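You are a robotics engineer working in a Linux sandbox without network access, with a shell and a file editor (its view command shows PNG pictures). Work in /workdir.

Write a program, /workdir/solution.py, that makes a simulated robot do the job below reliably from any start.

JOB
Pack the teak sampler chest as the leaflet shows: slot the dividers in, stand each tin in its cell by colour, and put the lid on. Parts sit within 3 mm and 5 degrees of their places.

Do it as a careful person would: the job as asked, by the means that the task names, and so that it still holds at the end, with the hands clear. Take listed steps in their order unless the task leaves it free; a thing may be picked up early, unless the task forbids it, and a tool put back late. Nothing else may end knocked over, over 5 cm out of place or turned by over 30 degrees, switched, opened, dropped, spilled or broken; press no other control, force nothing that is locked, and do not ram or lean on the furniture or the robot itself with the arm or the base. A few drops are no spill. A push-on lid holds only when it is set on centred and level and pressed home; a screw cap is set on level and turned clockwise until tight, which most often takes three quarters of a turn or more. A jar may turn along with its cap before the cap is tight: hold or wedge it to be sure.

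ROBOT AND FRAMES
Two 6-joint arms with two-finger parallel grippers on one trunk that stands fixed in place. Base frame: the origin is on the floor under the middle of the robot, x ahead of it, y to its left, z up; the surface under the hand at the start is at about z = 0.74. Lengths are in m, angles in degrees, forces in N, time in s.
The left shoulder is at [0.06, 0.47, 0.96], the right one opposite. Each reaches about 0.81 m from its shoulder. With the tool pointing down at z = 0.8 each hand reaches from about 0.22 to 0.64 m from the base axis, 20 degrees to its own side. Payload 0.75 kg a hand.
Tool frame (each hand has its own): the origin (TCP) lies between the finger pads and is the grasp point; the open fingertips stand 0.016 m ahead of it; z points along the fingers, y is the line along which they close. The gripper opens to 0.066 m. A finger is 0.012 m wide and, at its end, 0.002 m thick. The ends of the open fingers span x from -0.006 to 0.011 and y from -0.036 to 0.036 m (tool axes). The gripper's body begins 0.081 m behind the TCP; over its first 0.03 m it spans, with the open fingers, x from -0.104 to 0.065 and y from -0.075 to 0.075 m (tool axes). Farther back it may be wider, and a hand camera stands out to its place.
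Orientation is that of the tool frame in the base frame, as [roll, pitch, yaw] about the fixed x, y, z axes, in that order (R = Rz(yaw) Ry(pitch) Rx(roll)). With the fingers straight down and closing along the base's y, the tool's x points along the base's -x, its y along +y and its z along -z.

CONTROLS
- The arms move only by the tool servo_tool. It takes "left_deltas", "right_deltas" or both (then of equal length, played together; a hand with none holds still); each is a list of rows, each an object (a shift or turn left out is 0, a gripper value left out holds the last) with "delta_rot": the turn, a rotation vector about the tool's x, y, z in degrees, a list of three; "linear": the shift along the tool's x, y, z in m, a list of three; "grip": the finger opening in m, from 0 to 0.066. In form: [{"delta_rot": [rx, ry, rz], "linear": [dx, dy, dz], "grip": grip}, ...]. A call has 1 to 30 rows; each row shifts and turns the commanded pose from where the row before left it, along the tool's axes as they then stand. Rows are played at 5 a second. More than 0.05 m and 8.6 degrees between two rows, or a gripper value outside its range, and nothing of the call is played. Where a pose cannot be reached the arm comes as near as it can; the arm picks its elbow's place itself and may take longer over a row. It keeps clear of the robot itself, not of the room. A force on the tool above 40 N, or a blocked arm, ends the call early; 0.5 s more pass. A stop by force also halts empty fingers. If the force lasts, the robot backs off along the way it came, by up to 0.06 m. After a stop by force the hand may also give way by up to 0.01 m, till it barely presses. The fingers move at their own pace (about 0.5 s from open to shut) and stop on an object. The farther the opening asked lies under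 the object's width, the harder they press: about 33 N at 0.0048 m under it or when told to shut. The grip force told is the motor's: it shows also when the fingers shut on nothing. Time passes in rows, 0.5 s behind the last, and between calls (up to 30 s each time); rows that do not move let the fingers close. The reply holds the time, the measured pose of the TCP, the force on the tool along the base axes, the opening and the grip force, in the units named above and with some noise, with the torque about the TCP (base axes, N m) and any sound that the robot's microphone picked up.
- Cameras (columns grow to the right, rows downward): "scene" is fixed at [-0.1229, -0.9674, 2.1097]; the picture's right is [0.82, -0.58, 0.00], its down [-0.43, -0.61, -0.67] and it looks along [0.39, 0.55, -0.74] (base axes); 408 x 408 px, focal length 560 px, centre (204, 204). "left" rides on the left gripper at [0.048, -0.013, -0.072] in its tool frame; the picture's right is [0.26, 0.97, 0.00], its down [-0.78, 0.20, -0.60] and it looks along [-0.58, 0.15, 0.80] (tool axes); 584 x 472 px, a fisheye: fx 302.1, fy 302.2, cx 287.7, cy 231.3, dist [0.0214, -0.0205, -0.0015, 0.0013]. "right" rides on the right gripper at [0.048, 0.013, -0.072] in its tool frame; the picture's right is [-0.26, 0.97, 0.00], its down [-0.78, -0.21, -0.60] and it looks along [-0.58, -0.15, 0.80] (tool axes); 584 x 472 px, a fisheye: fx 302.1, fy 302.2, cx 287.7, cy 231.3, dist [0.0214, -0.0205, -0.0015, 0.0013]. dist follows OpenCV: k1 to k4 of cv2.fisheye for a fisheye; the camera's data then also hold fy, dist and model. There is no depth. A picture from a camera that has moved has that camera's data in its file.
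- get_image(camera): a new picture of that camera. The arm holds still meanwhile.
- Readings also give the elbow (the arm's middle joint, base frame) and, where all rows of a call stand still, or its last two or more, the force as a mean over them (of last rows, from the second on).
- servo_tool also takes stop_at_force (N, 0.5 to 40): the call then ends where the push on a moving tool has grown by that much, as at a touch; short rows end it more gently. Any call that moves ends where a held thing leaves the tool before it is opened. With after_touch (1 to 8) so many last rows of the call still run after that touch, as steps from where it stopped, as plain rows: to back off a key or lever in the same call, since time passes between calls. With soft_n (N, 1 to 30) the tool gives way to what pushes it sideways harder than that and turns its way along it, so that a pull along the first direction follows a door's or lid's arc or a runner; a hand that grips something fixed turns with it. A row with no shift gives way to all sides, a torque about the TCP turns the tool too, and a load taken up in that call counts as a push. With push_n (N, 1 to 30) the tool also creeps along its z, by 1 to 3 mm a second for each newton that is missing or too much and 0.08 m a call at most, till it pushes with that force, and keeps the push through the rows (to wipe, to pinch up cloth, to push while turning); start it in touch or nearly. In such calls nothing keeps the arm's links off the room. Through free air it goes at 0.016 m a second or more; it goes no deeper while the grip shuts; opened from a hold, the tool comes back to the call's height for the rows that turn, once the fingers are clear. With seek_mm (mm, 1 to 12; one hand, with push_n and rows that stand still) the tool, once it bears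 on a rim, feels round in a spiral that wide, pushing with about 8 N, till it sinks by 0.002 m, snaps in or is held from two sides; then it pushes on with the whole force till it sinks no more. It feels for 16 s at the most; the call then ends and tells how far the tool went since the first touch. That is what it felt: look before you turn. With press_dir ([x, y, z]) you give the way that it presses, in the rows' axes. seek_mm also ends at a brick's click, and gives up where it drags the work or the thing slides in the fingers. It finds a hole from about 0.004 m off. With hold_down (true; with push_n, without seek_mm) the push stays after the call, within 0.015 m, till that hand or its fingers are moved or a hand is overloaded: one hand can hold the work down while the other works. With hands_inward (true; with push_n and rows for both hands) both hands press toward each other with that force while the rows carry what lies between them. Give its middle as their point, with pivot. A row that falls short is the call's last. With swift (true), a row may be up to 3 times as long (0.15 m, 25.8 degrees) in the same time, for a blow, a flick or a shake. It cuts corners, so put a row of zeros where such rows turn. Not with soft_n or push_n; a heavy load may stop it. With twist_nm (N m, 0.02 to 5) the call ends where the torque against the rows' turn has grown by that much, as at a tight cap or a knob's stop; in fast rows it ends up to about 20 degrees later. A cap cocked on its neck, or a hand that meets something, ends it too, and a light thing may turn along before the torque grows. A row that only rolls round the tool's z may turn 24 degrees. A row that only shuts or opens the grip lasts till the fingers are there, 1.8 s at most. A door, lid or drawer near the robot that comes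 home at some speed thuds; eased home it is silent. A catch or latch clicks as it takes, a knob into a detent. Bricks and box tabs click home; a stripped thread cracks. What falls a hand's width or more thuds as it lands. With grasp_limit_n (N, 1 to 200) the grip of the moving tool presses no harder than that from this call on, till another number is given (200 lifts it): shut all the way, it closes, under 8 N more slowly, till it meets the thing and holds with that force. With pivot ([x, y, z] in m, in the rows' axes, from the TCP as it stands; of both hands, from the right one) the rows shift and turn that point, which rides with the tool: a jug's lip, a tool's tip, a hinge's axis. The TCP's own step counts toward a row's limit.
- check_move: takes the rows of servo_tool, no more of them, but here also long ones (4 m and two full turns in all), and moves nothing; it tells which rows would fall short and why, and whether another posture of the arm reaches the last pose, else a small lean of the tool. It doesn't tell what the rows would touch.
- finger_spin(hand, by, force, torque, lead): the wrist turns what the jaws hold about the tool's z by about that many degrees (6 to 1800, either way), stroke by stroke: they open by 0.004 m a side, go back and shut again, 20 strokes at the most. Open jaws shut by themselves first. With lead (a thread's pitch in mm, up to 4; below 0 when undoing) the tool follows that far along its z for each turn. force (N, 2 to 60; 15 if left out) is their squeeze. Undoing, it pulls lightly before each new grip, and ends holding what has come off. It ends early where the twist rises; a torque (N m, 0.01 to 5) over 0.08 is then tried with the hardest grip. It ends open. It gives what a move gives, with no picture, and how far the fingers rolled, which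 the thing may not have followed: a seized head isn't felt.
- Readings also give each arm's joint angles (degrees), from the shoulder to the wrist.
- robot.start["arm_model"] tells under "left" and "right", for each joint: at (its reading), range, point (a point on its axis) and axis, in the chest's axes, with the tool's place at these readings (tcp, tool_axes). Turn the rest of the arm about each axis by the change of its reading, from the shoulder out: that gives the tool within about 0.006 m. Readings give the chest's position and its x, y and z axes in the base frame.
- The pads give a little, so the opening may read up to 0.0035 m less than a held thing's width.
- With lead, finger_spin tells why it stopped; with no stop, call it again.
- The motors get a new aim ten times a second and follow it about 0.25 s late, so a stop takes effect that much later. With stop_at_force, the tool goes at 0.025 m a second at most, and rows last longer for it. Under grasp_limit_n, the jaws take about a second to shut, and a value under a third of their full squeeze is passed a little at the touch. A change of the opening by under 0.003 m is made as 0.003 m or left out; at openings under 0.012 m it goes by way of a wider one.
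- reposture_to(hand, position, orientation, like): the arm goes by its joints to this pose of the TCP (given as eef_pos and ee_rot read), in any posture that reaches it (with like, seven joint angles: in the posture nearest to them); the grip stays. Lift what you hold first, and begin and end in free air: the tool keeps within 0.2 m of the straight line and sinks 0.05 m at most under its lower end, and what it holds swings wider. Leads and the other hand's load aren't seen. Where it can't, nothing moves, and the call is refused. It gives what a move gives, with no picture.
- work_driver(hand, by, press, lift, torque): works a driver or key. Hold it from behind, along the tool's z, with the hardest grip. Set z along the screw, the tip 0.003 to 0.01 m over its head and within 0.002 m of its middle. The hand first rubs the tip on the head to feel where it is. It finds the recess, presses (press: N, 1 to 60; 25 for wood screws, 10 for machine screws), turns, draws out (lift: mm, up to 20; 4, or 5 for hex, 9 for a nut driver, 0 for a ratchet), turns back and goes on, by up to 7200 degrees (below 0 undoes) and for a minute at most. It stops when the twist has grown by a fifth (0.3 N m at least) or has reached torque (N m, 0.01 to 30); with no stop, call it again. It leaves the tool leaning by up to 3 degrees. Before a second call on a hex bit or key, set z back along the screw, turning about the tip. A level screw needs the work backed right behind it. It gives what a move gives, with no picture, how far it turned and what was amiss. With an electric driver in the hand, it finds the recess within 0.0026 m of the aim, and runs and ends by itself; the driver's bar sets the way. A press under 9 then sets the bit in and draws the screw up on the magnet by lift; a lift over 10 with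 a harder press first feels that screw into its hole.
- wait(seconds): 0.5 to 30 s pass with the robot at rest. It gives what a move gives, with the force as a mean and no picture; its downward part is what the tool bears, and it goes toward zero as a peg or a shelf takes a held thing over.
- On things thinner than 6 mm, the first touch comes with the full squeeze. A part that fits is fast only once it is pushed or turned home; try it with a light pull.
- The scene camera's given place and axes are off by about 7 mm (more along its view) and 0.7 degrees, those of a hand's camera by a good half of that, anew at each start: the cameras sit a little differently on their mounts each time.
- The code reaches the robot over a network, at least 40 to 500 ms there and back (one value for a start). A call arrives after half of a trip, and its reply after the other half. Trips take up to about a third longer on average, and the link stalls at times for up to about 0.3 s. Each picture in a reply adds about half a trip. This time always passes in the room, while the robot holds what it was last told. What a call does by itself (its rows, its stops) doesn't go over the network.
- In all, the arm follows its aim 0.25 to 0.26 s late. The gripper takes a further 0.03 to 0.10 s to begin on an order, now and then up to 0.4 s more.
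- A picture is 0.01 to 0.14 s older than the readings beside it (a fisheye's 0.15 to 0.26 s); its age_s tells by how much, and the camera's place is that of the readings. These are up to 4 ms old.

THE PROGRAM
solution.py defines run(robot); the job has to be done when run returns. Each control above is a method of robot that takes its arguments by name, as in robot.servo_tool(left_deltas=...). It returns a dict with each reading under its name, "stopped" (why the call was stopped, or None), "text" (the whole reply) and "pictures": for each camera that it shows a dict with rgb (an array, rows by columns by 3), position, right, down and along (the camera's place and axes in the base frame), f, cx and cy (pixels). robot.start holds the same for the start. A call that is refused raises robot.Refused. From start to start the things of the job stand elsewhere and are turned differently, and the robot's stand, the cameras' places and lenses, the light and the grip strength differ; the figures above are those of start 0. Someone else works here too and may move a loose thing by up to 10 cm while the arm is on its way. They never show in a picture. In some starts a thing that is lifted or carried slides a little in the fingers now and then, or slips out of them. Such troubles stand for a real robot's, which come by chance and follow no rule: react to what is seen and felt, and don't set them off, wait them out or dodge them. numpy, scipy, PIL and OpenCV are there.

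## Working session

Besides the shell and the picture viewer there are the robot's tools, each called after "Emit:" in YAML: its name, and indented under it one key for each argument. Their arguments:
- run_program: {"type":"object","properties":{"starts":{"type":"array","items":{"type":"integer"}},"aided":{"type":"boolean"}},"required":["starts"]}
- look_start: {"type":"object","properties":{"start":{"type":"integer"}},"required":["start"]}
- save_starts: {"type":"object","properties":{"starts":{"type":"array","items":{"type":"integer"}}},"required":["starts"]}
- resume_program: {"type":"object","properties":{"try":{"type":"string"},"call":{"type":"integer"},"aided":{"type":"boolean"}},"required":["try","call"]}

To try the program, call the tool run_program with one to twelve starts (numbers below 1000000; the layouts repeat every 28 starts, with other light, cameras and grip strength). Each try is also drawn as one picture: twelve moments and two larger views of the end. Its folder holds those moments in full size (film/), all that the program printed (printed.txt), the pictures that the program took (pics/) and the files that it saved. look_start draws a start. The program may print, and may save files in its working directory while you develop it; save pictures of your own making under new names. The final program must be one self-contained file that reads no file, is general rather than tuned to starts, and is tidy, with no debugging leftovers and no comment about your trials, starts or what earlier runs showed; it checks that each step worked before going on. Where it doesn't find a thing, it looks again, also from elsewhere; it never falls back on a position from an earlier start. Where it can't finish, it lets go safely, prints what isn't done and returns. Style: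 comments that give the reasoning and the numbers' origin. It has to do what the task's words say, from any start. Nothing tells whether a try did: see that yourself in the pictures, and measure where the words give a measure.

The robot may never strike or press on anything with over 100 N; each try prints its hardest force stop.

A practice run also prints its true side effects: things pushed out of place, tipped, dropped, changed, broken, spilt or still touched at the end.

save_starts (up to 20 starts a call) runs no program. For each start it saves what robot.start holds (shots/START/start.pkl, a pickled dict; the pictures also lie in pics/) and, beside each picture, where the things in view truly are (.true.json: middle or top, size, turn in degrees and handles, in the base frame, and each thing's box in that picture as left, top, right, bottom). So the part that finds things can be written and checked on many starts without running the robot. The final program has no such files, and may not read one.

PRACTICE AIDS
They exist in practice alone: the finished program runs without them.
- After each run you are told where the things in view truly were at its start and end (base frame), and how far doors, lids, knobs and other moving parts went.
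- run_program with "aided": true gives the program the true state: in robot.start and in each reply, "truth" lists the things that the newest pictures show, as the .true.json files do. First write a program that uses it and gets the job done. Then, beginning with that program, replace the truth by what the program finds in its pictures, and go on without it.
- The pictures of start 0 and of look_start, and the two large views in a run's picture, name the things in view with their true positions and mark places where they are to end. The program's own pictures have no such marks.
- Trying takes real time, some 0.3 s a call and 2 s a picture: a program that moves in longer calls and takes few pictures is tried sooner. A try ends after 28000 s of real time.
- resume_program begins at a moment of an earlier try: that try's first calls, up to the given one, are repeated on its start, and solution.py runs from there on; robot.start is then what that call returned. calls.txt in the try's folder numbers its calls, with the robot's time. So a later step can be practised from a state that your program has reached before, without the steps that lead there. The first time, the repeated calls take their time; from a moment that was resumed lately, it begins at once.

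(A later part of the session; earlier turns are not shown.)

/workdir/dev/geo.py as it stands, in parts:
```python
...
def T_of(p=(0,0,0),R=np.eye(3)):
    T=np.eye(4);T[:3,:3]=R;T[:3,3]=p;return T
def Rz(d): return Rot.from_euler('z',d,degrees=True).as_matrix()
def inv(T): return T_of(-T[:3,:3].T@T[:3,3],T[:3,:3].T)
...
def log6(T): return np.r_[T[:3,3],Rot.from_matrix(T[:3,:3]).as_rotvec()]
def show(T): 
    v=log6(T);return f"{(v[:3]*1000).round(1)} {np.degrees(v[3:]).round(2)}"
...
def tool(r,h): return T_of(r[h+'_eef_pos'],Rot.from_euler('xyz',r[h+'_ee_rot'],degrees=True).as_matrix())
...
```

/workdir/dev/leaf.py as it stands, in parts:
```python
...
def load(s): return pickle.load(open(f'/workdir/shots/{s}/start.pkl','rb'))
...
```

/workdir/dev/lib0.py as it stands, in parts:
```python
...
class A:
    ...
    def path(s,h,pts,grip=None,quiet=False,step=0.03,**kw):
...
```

View /workdir/out/t.png

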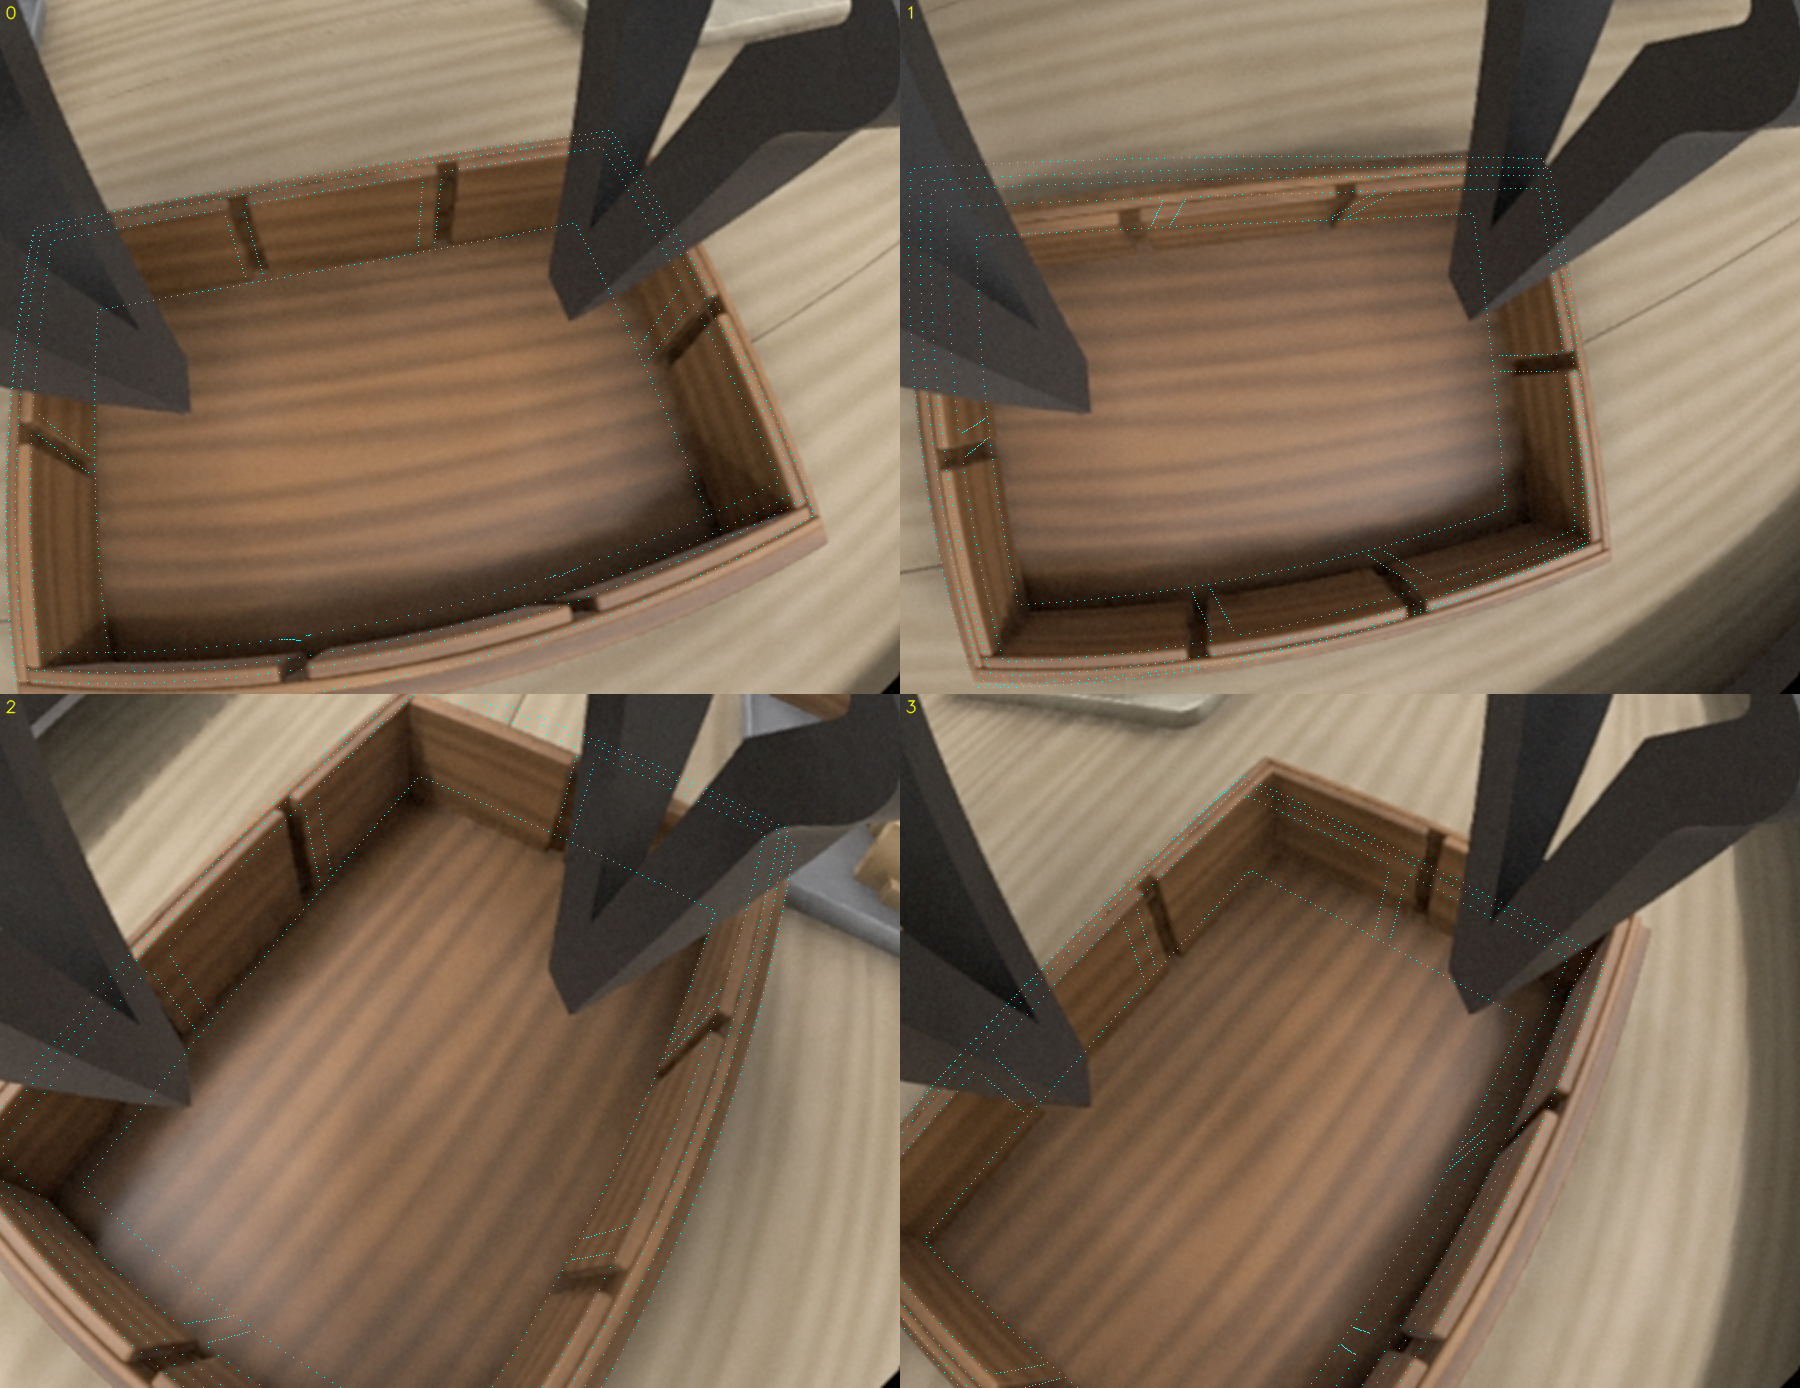

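```bash
cd /workdir; cat > dev/kin.py <<'E'
import sys;sys.path.insert(0,'/workdir/dev')
from geo import *
SH={'left':np.array([.06,.47,.96]),'right':np.array([.06,-.47,.96])}
def ry(a): c,s=np.cos(a),np.sin(a);return np.array([[c,0,s],[0,1,0],[-s,0,c]])
def rz(a): c,s=np.cos(a),np.sin(a);return np.array([[c,-s,0],[s,c,0],[0,0,1]])
L1=np.hypot(.3,.06);A1=np.arctan2(.06,.3);L2=.3;L3=.1997
def fk(h,q):
    R=rz(q[0])@ry(q[1]);p=SH[h]+R@[.06,0,.3];R=R@ry(q[2]);p=p+R[:,2]*L2
    R=R@rz(q[3])@ry(q[4])@rz(q[5]);return T_of(p+R[:,2]*L3,R)
def ik(h,T):
    w=T[:3,3]-L3*T[:3,2]-SH[h];az=np.arctan2(w[1],w[0]);r=np.hypot(w[0],w[1]);d=np.linalg.norm(w)
    b=np.arccos(np.clip((d*d-L1*L1-L2*L2)/(2*L1*L2),-1,1))
    q1=np.arctan2(r,w[2])-np.arctan2(L2*np.sin(b),L1+L2*np.cos(b))-A1;q2=b+A1
    M=(rz(az)@ry(q1+q2)).T@T[:3,:3]
    return np.array([az,q1,q2,np.arctan2(M[1,2],M[0,2]),np.arccos(M[2,2]),np.arctan2(M[2,1],-M[2,0])])
if __name__=='__main__':
    np.set_printoptions(suppress=True,linewidth=200)
    prev=None
    for e in pickle.load(open('/workdir/runs/005_start1/log.pkl','rb')):
        if e[0]=='move':
            h=e[1];r=e[3];q=np.degrees(ik(h,tool(r,h)));c=np.degrees(ik(h,T_of(*e[2])))
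            if prev is None or 1: print(h[0],(q-np.delete(r[h+'_joint angles'],2)).round(2) if prev is None or h=='left' or r['time']<5 else '','dq',(q-(prev if prev is not None else q)).round(2),'lag',(c-q).round(2))
            prev=q
            if r['time']>76: break
E
python3 dev/kin.py
```

```text
l [-78.37  -0.07   0.12  -0.82  -0.03 -77.68] dq [0. 0. 0. 0. 0. 0.] lag [-0.   -1.16  0.7   0.42 -0.37 -0.29]
r [ 0.02 -0.05  0.14 -0.01 -0.06  0.06] dq [ 96.09  35.42 -24.79   0.31 -10.93  96.05] lag [ 0.35  0.16  0.28  0.11 -0.98  0.1 ]
r  dq [ 0.01  0.31 -0.26  0.   -0.04  0.01] lag [ 0.22 -0.02  0.33  0.11 -0.83 -0.02]
r  dq [ 0.01  0.06 -0.14 -0.03 -0.05  0.02] lag [ 0.1   0.05  0.25  0.14 -0.68 -0.16]
r  dq [-0.    0.06 -0.13  0.    0.07 -0.  ] lag [-0.02  0.11  0.15  0.14 -0.65 -0.27]
r  dq [-0.07  0.07 -0.22  0.03 -0.08 -0.08] lag [-0.06  0.16  0.14  0.12 -0.47 -0.3 ]
r  dq [-0.07  0.14 -0.22 -0.15  0.1  -0.11] lag [-0.11  0.14  0.13  0.27 -0.47 -0.31]
r  dq [-0.04 -0.01  0.02  0.06 -0.09 -0.07] lag [-0.18  0.28 -0.11  0.21 -0.28 -0.36]
r  dq [ 0.02  0.   -0.   -0.09 -0.05  0.16] lag [-0.08  0.15  0.12  0.3  -0.33 -0.4 ]
r  dq [-0.01 -0.03  0.04  0.06 -0.09 -0.03] lag [ 0.04  0.06  0.31  0.24 -0.34 -0.25]
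r  dq [ 0.01  0.03 -0.02 -0.   -0.02  0.01] lag [ 0.15 -0.1   0.55  0.24 -0.43 -0.14]
r  dq [ 0.09  0.05 -0.01 -0.   -0.04  0.09] lag [ 0.18 -0.27  0.78  0.24 -0.49 -0.12]
r  dq [ 0.11 -0.02  0.15 -0.06 -0.04  0.13] lag [ 0.18 -0.37  0.86  0.3  -0.55 -0.13]
r  dq [ 0.17 -0.04  0.42  0.03 -0.24  0.16] lag [ 0.13 -0.46  0.66  0.27 -0.4  -0.18]
r  dq [ 0.01  0.05  0.04 -0.06 -0.    0.04] lag [ 0.19 -0.31  0.28  0.33 -0.25 -0.14]
r  dq [ 0.06  0.01 -0.01  0.    0.01  0.06] lag [ 0.21 -0.13 -0.06  0.33 -0.1  -0.12]
r  dq [ 0.17  0.02 -0.22  0.    0.2   0.17] lag [ 0.11  0.05 -0.19  0.32 -0.14 -0.22]
r  dq [ 0.09 -0.02 -0.23  0.02  0.03  0.08] lag [ 0.09  0.26 -0.31  0.3  -0.01 -0.23]
r  dq [ 0.03  0.2  -0.54  0.06  0.26  0.01] lag [ 0.13  0.26 -0.12  0.24 -0.12 -0.16]
r  dq [ 0.04  0.02 -0.04 -0.09 -0.03  0.08] lag [ 0.16  0.43 -0.43  0.33  0.08 -0.17]
r  dq [ 0.01  0.01 -0.04  0.    0.03  0.01] lag [ 0.08  0.23 -0.04  0.33 -0.11 -0.25]
r  dq [ 0.01  0.01  0.03 -0.   -0.04  0.01] lag [-0.    0.03  0.28  0.33 -0.23 -0.33]
r  dq [ 0.   -0.01  0.06 -0.   -0.05  0.  ] lag [-0.08 -0.15  0.57  0.33 -0.34 -0.41]
r  dq [-0.    0.06  0.12  0.03 -0.04 -0.02] lag [-0.15 -0.4   0.8   0.3  -0.45 -0.46]
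r  dq [-0.08  0.02  0.54  0.01 -0.2  -0.08] lag [-0.15 -0.62  0.6   0.29 -0.41 -0.46]
r  dq [-0.08 -0.04  0.09 -0.   -0.05 -0.08] lag [-0.14 -0.77  0.86  0.29 -0.51 -0.45]
r  dq [ 0.01 -0.01  0.1  -0.06 -0.01  0.03] lag [-0.15 -0.86  0.68  0.35 -0.33 -0.48]
r  dq [-0.   -0.03  0.09 -0.   -0.06 -0.  ] lag [-0.14 -0.93  0.52  0.35 -0.1  -0.48]
r  dq [-0.12 -0.    0.    0.03  0.14 -0.13] lag [-0.03 -1.02  0.44  0.32 -0.06 -0.35]
r  dq [ 0.02  0.03 -0.08 -0.06  0.13  0.04] lag [-0.04 -1.15  0.44  0.37 -0.02 -0.39]
r  dq [ 0.02 -0.05  0.1   0.01  0.31  0.01] lag [-0.06 -1.19  0.26  0.36 -0.16 -0.4 ]
r  dq [-0.01 -0.01 -0.03 -0.    0.04 -0.01] lag [-0.05 -1.28  0.21  0.36 -0.02 -0.39]
r  dq [ 0.   -0.02 -0.01  0.    0.03 -0.  ] lag [-0.05 -1.17  0.3   0.36 -0.22 -0.39]
r  dq [ 0.   -0.01 -0.01  0.    0.01 -0.  ] lag [-0.05 -1.07  0.39  0.36 -0.41 -0.39]
r  dq [-0.   -0.07  0.11  0.02 -0.26 -0.01] lag [-0.05 -0.9   0.36  0.34 -0.33 -0.38]
r  dq [-0.    0.03 -0.05 -0.    0.02 -0.  ] lag [-0.04 -0.83  0.48  0.34 -0.52 -0.38]
r  dq [-0.03  0.05 -0.1   0.02 -0.18 -0.04] lag [-0.02 -0.78  0.65  0.32 -0.51 -0.34]
r  dq [ 0.01 -0.04  0.09 -0.03 -0.19  0.03] lag [-0.03 -0.65  0.63  0.35 -0.49 -0.37]
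r  dq [-0.21 -0.02 -0.1  -0.04 -0.03 -0.3 ] lag [-0.01 -0.43  0.36  0.39 -0.3  -0.27]
r  dq [-0.03  0.02 -0.26  0.03  0.02 -0.04] lag [ 0.08 -0.28  0.33  0.36 -0.19 -0.16]
r  dq [ 0.06  0.05  0.16 -0.   -0.21  0.16] lag [ 0.02 -0.17  0.29  0.36 -0.27 -0.32]
r  dq [ 0.1   0.01  0.49  0.01 -0.13  0.  ] lag [-0.05 -0.44  0.28  0.35 -0.34 -0.29]
r  dq [-0.06 -0.06  0.08 -0.   -0.01 -0.06] lag [ 0.01 -0.46  0.14  0.35 -0.19 -0.23]
r  dq [-18.13  13.41 -28.25   0.15  14.24 -18.24] lag [-0.13  0.45 -0.47  0.21  0.11 -0.26]
r  dq [-1.18  7.39 -6.66  0.01 -0.23 -1.08] lag [-0.19  0.4  -0.28  0.19 -0.52 -0.42]
r  dq [-0.04  2.74  0.45  0.04 -4.11 -0.03] lag [-0.15  0.22  1.02  0.15 -0.73 -0.39]
r  dq [-0.06  0.12  0.05  0.13 -0.02 -0.69] lag [-0.09  0.1   0.97  0.02 -0.72  0.31]
r  dq [ 0.    0.06 -0.17  0.06  1.33  0.39] lag [-0.09 -1.15  0.58 -0.03 -0.29 -0.08]
r  dq [ 19.53 -25.35  50.38  -0.36 -24.3   21.33] lag [ 0.78 -1.81  0.7   0.32 -0.49 -1.  ]
r  dq [ 0.22 -0.06  0.5  -0.   -1.61  0.04] lag [ 0.56 -0.02  0.51  0.33 -0.91 -1.04]
r  dq [ 0.38 -0.03  0.06 -0.04 -0.75 -0.8 ] lag [ 0.18  0.01  0.45  0.37 -0.16 -0.24]
r  dq [ 0.15 -7.84 -3.24 -0.03 13.28 -0.11] lag [ 0.03 -1.68 -0.65  0.4   0.44 -0.14]
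r  dq [ -0.6   15.57 -31.2    0.08  13.65  -0.8 ] lag [-0.24  0.61 -0.93  0.31  0.4  -0.21]
r  dq [-0.05  2.8   1.72 -0.1  -4.93  0.  ] lag [-0.19  0.26  0.66  0.41 -0.43 -0.21]
r  dq [-0.02  1.65  0.67  0.05 -2.4  -0.02] lag [-0.17  0.13  1.12  0.36 -0.67 -0.18]
r  dq [ -8.06  23.28 -45.22  17.22  36.24  -4.93] lag [-1.14  2.9  -5.14  2.95  4.55  0.5 ]
```

```bash
cd /workdir; df -h . | tail -1; cat > dev/rec.py <<'E'


# ---- development recorder (not part of the final program) ----
import pickle as _pk, traceback as _tb
class _Rec:
    def __init__(s,robot):
        s._r=robot; s.start=robot.start; s.Refused=robot.Refused; s.log=[('start',{},s._strip(robot.start))]
    def _strip(s,r):
        r=dict(r)
        if 'pictures' in r: r['pictures']={c:{k:(v if k!='rgb' else cv2.imencode('.png',v)[1]) for k,v in p.items()} for c,p in r['pictures'].items()}
        return r
    def note(s,name,**kw): s.log.append(('note',dict(kw,name=name),None))
    def __getattr__(s,n):
        f=getattr(s._r,n)
        def g(**kw):
            r=f(**kw); s.log.append((n,kw,s._strip(r))); return r
        return g
_run=run
def run(robot):
    global NOTE
    rec=_Rec(robot); NOTE=rec.note
    try: _run(rec)
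    except Exception: _tb.print_exc(); print(_tb.format_exc())
    finally: _pk.dump(rec.log,open('log.pkl','wb'))
E
cat > dev/collect.py <<'E'
def down(yaw,pitch=0): return rz(np.radians(yaw))@ry(np.radians(-pitch))@np.diag([-1.,1,-1])
class Arm:
    def __init__(s,robot,h):
        s.robot=robot;s.h=h;s.read(robot.start);s.cmd=s.T.copy()
        s.lo=np.radians([-.18,-1.4,-.6,-.1,-.7,-.35]);s.hi=np.radians([.18,.35,.95,.1,.3,.3])
    def read(s,r): s.r=r;s.T=tool(r,s.h);s.q=ik(s.h,s.T)
    def go(s,p,R,grip=None,step=.035,rest=1,**kw):
        q=ik(s.h,T_of(p,R));d=q-s.q
        qc=q+np.where(d>0,s.hi,s.lo)*(abs(d)>1e-3)+(s.hi+s.lo)/2*(abs(d)<=1e-3)
        goal=fk(s.h,qc);q0=ik(s.h,s.cmd);p0=s.cmd[:3,3].copy()
        n=int(max(1,np.ceil(np.linalg.norm(goal[:3,3]-p0)/step),np.ceil(np.linalg.norm(log6(inv(s.cmd)@goal)[3:])/.12),np.ceil(abs((qc-q0)[5]-(qc-q0)[0])/.12)))
        rows=[]
        for i in range(1,n+1):
            T=T_of(p0+(goal[:3,3]-p0)*i/n,fk(s.h,q0+(qc-q0)*i/n)[:3,:3]);v=log6(inv(s.cmd)@T);s.cmd=T
            rows.append({'linear':v[:3].tolist(),'delta_rot':np.degrees(v[3:]).tolist(),**({} if grip is None else {'grip':grip})})
        rows+=[{'linear':[0,0,0]}]*rest
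        qb=s.q
        for k in range(0,len(rows),30): s.read(s.robot.servo_tool(**{s.h+'_deltas':rows[k:k+30]},**kw))
        NOTE('move',h=s.h,q0=qb,q=s.q,goal=q,qc=qc)
        odd=[k+': '+str(s.r[k]) for k in s.r if k.startswith(s.h+' hand') or 'sound' in k]
        print(s.h[0],np.round(p,3),'err',((s.T[:3,3]-p)*1000).round(1),np.degrees(s.q-q).round(2),s.r['stopped'] or '',s.r[s.h+'_grip_width'],odd or '')
        if odd or s.r['stopped']: s.cmd=s.T.copy()
def reach(h,T):
    q=np.degrees(ik(h,T));return q[2]>21 and q[1]<68 and 15<q[4]<120 and abs(q[5])<170 and abs(q[3])<100
def run(robot):
    np.set_printoptions(suppress=True,linewidth=200)
    L,R=Arm(robot,'left'),Arm(robot,'right');TR={}
    def pic(c,tag):
        NOTE('tag',tag=tag);r=robot.get_image(camera=c)
        for t in r['truth']: TR[t['name']]=t
        return r
    L.go([.30,.25,.98],down(0));R.go([.30,-.25,.98],down(0));pic('scene','scene');pic('left','far');pic('right','far')
    for a,y in ((L,.28),(R,-.28)):
        a.go([.28,y,.82],down(-90*np.sign(y)*0+(-60 if y>0 else 60)))
        for w in (.066,.05,.035,.02,.004,.066):
            a.go(a.T[:3,3],a.T[:3,:3],grip=w,rest=3);pic(a.h,'fingers')
        a.go([.30,y,.95],down(0))
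    c=TR['teak chest'];C=T_of([*c['centre'][:2],.74],Rz(c['yaw']));best=None
    for a in (L,R):
        for k,(off,wy) in enumerate((([0,.058],0),([0,-.058],0),([.085,0],90),([-.085,0],90))):
            for flip in (0,180):
                for t in range(-40,41,5):
                    G=T_of([*off,.040],down(wy+flip,t))
                    for goal in (90,-90):
                        turn=(goal-c['yaw']+180)%360-180
                        if abs(turn)>95: continue
                        D=T_of([.33,0,.74],Rz(goal))
                        if all(reach(a.h,T_of([0,0,z])@X@G) for X in (C,D) for z in (0,.03)) and reach(a.h,C@G@T_of([0,0,-.07])) and abs(ik(a.h,C@G)[5]-ik(a.h,D@G)[5])<2.5:
                            cost=abs(t)+8*(k>1)+(20 if t<0 else 0)+abs(np.degrees(ik(a.h,C@G)[5]))/20
                            if best is None or cost<best[0]: best=(cost,a,G,D)
    _,a,G,D=best;print('grasp',best[0],a.h,show(G))
    def to(a,T,**kw): a.go(T[:3,3],T[:3,:3],**kw)
    to(a,T_of([-.05,0,.05])@C@G@T_of([0,0,-.07]));pic(a.h,'chest_far')
    to(a,C@G@T_of([0,0,-.07]));pic(a.h,'chest_far');to(a,C@G,grip=.045);to(a,C@G,grip=0.,rest=4);pic(a.h,'chest_held')
    up=T_of([0,0,.03]);to(a,up@C@G,step=.015);pic(a.h,'chest_held');print(TR['teak chest'])
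    to(a,T_of([.36-C[0,3],0,.03])@C@G,step=.02);to(a,up@D@G,step=.02);pic(a.h,'chest_held');print(TR['teak chest'])
    to(a,D@G,step=.01);to(a,D@G,grip=.04,rest=3);to(a,T_of([0,0,.08])@D@G);a.go([.3,.25 if a is L else -.25,.92],down(0),grip=.066)
    pic('scene','scene');print(TR['teak chest']);c=np.array([*TR['teak chest']['centre'][:2],0])
    for a,sg in ((L,1),(R,-1)):
        for dx,dy,z,yaw,t in ((-.1,.1,.92,-45,0),(0,.02,.92,-45,0),(0,0,.86,0,0),(0,0,.83,-45,0),(0,0,.83,-90,0),(0,.01,.84,45,0),(0,.01,.84,90,0),(-.03,.03,.86,-45,20),(-.17,.17,.83,-45,0),(0,.22,.85,-90,0)):
            a.go(c+[dx,sg*dy,z],down(sg*yaw,t));pic(a.h,'chest')
        a.go([.3,sg*.28,.92],down(0))
    for n,z in (('tin tray',.93),('tin tray',.87),('oolong tin',.85),('smoked tin',.84),('jasmine tin',.84)):
        R.go([*(np.array(TR[n]['centre'][:2])-[.02*(n=='tin tray'),0]),z],down(15,8));pic('right','tins')
    R.go([.2,-.25,.9],down(45))
    d=TR['long divider'];p=np.array([*d['centre'][:2],0]);t=0
    while not reach('left',T_of(p+[0,0,.84],down(d['yaw'],t))): t+=3
    L.go(p+[-.08,0,.92],down(d['yaw'],t));pic('left','divs');L.go(p+[-.02,0,.86],down(d['yaw'],t));pic('left','divs')
    L.go(p+[0,0,.81],down(d['yaw'],t),grip=.04);pic('left','divs');L.go(p+[0,0,.776],down(d['yaw'],t));pic('left','divs')
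    L.go(p+[0,0,.776],down(d['yaw'],t),grip=0.,rest=4);pic('left','div_held');L.go(p+[0,0,.84],down(d['yaw'],t));pic('left','div_held')
    cy=TR['teak chest']['yaw']%180-180
    L.go(c+[0,0,.85],down(cy,t));L.go(c+[0,0,.83],down(cy,t));pic('left','div_over')
    for r in (.26,.23):
        R.go(c+[-r*.707,-r*.707,.83],down(45));pic('right','div_obs')
    pic('scene','scene')
    L.go(c+[0,0,.86],down(cy,t));L.go(p+[0,0,.84],down(d['yaw'],t));L.go(p+[0,0,.785],down(d['yaw'],t),step=.01);L.go(p+[0,0,.785],down(d['yaw'],t),grip=.03,rest=3);L.go(p+[0,0,.87],down(d['yaw'],t))
    d=TR['teak lid'];p=np.array([*d['centre'][:2],0])
    L.go(p+[-.06,0,.93],down(d['yaw']),grip=.066);pic('left','lid');L.go(p+[0,0,.87],down(d['yaw']));pic('left','lid');L.go(p+[0,0,.83],down(d['yaw']));pic('left','lid')
    L.go(p+[0,0,.808],down(d['yaw']));pic('left','lid');L.go(p+[0,0,.808],down(d['yaw']),grip=0.,rest=4);L.go(p+[0,0,.89],down(d['yaw']),step=.015);pic('left','lid_held');print(TR['teak lid'])
    L.go(c+[0,0,.89],down(cy),step=.02);L.go(c+[0,0,.865],down(cy),step=.01);pic('left','lid_over');pic('right','lid_obs');print(TR['teak lid'],TR['teak chest'])
    t0=L.r['time'];r=robot.reposture_to(hand='right',position=[.3,-.35,.9],orientation=[180,0,180]);print(t0,r['text'])
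E
(sed -n '1,/^def pics/p' dev/geo.py | head -n -1; sed -n '3,/^if __name__/p' dev/kin.py | head -n -1; cat dev/collect.py dev/rec.py) > solution.py; python3 -c "import solution"
```

```text
/dev/vda        252G  1.6G   80G   2% /
```

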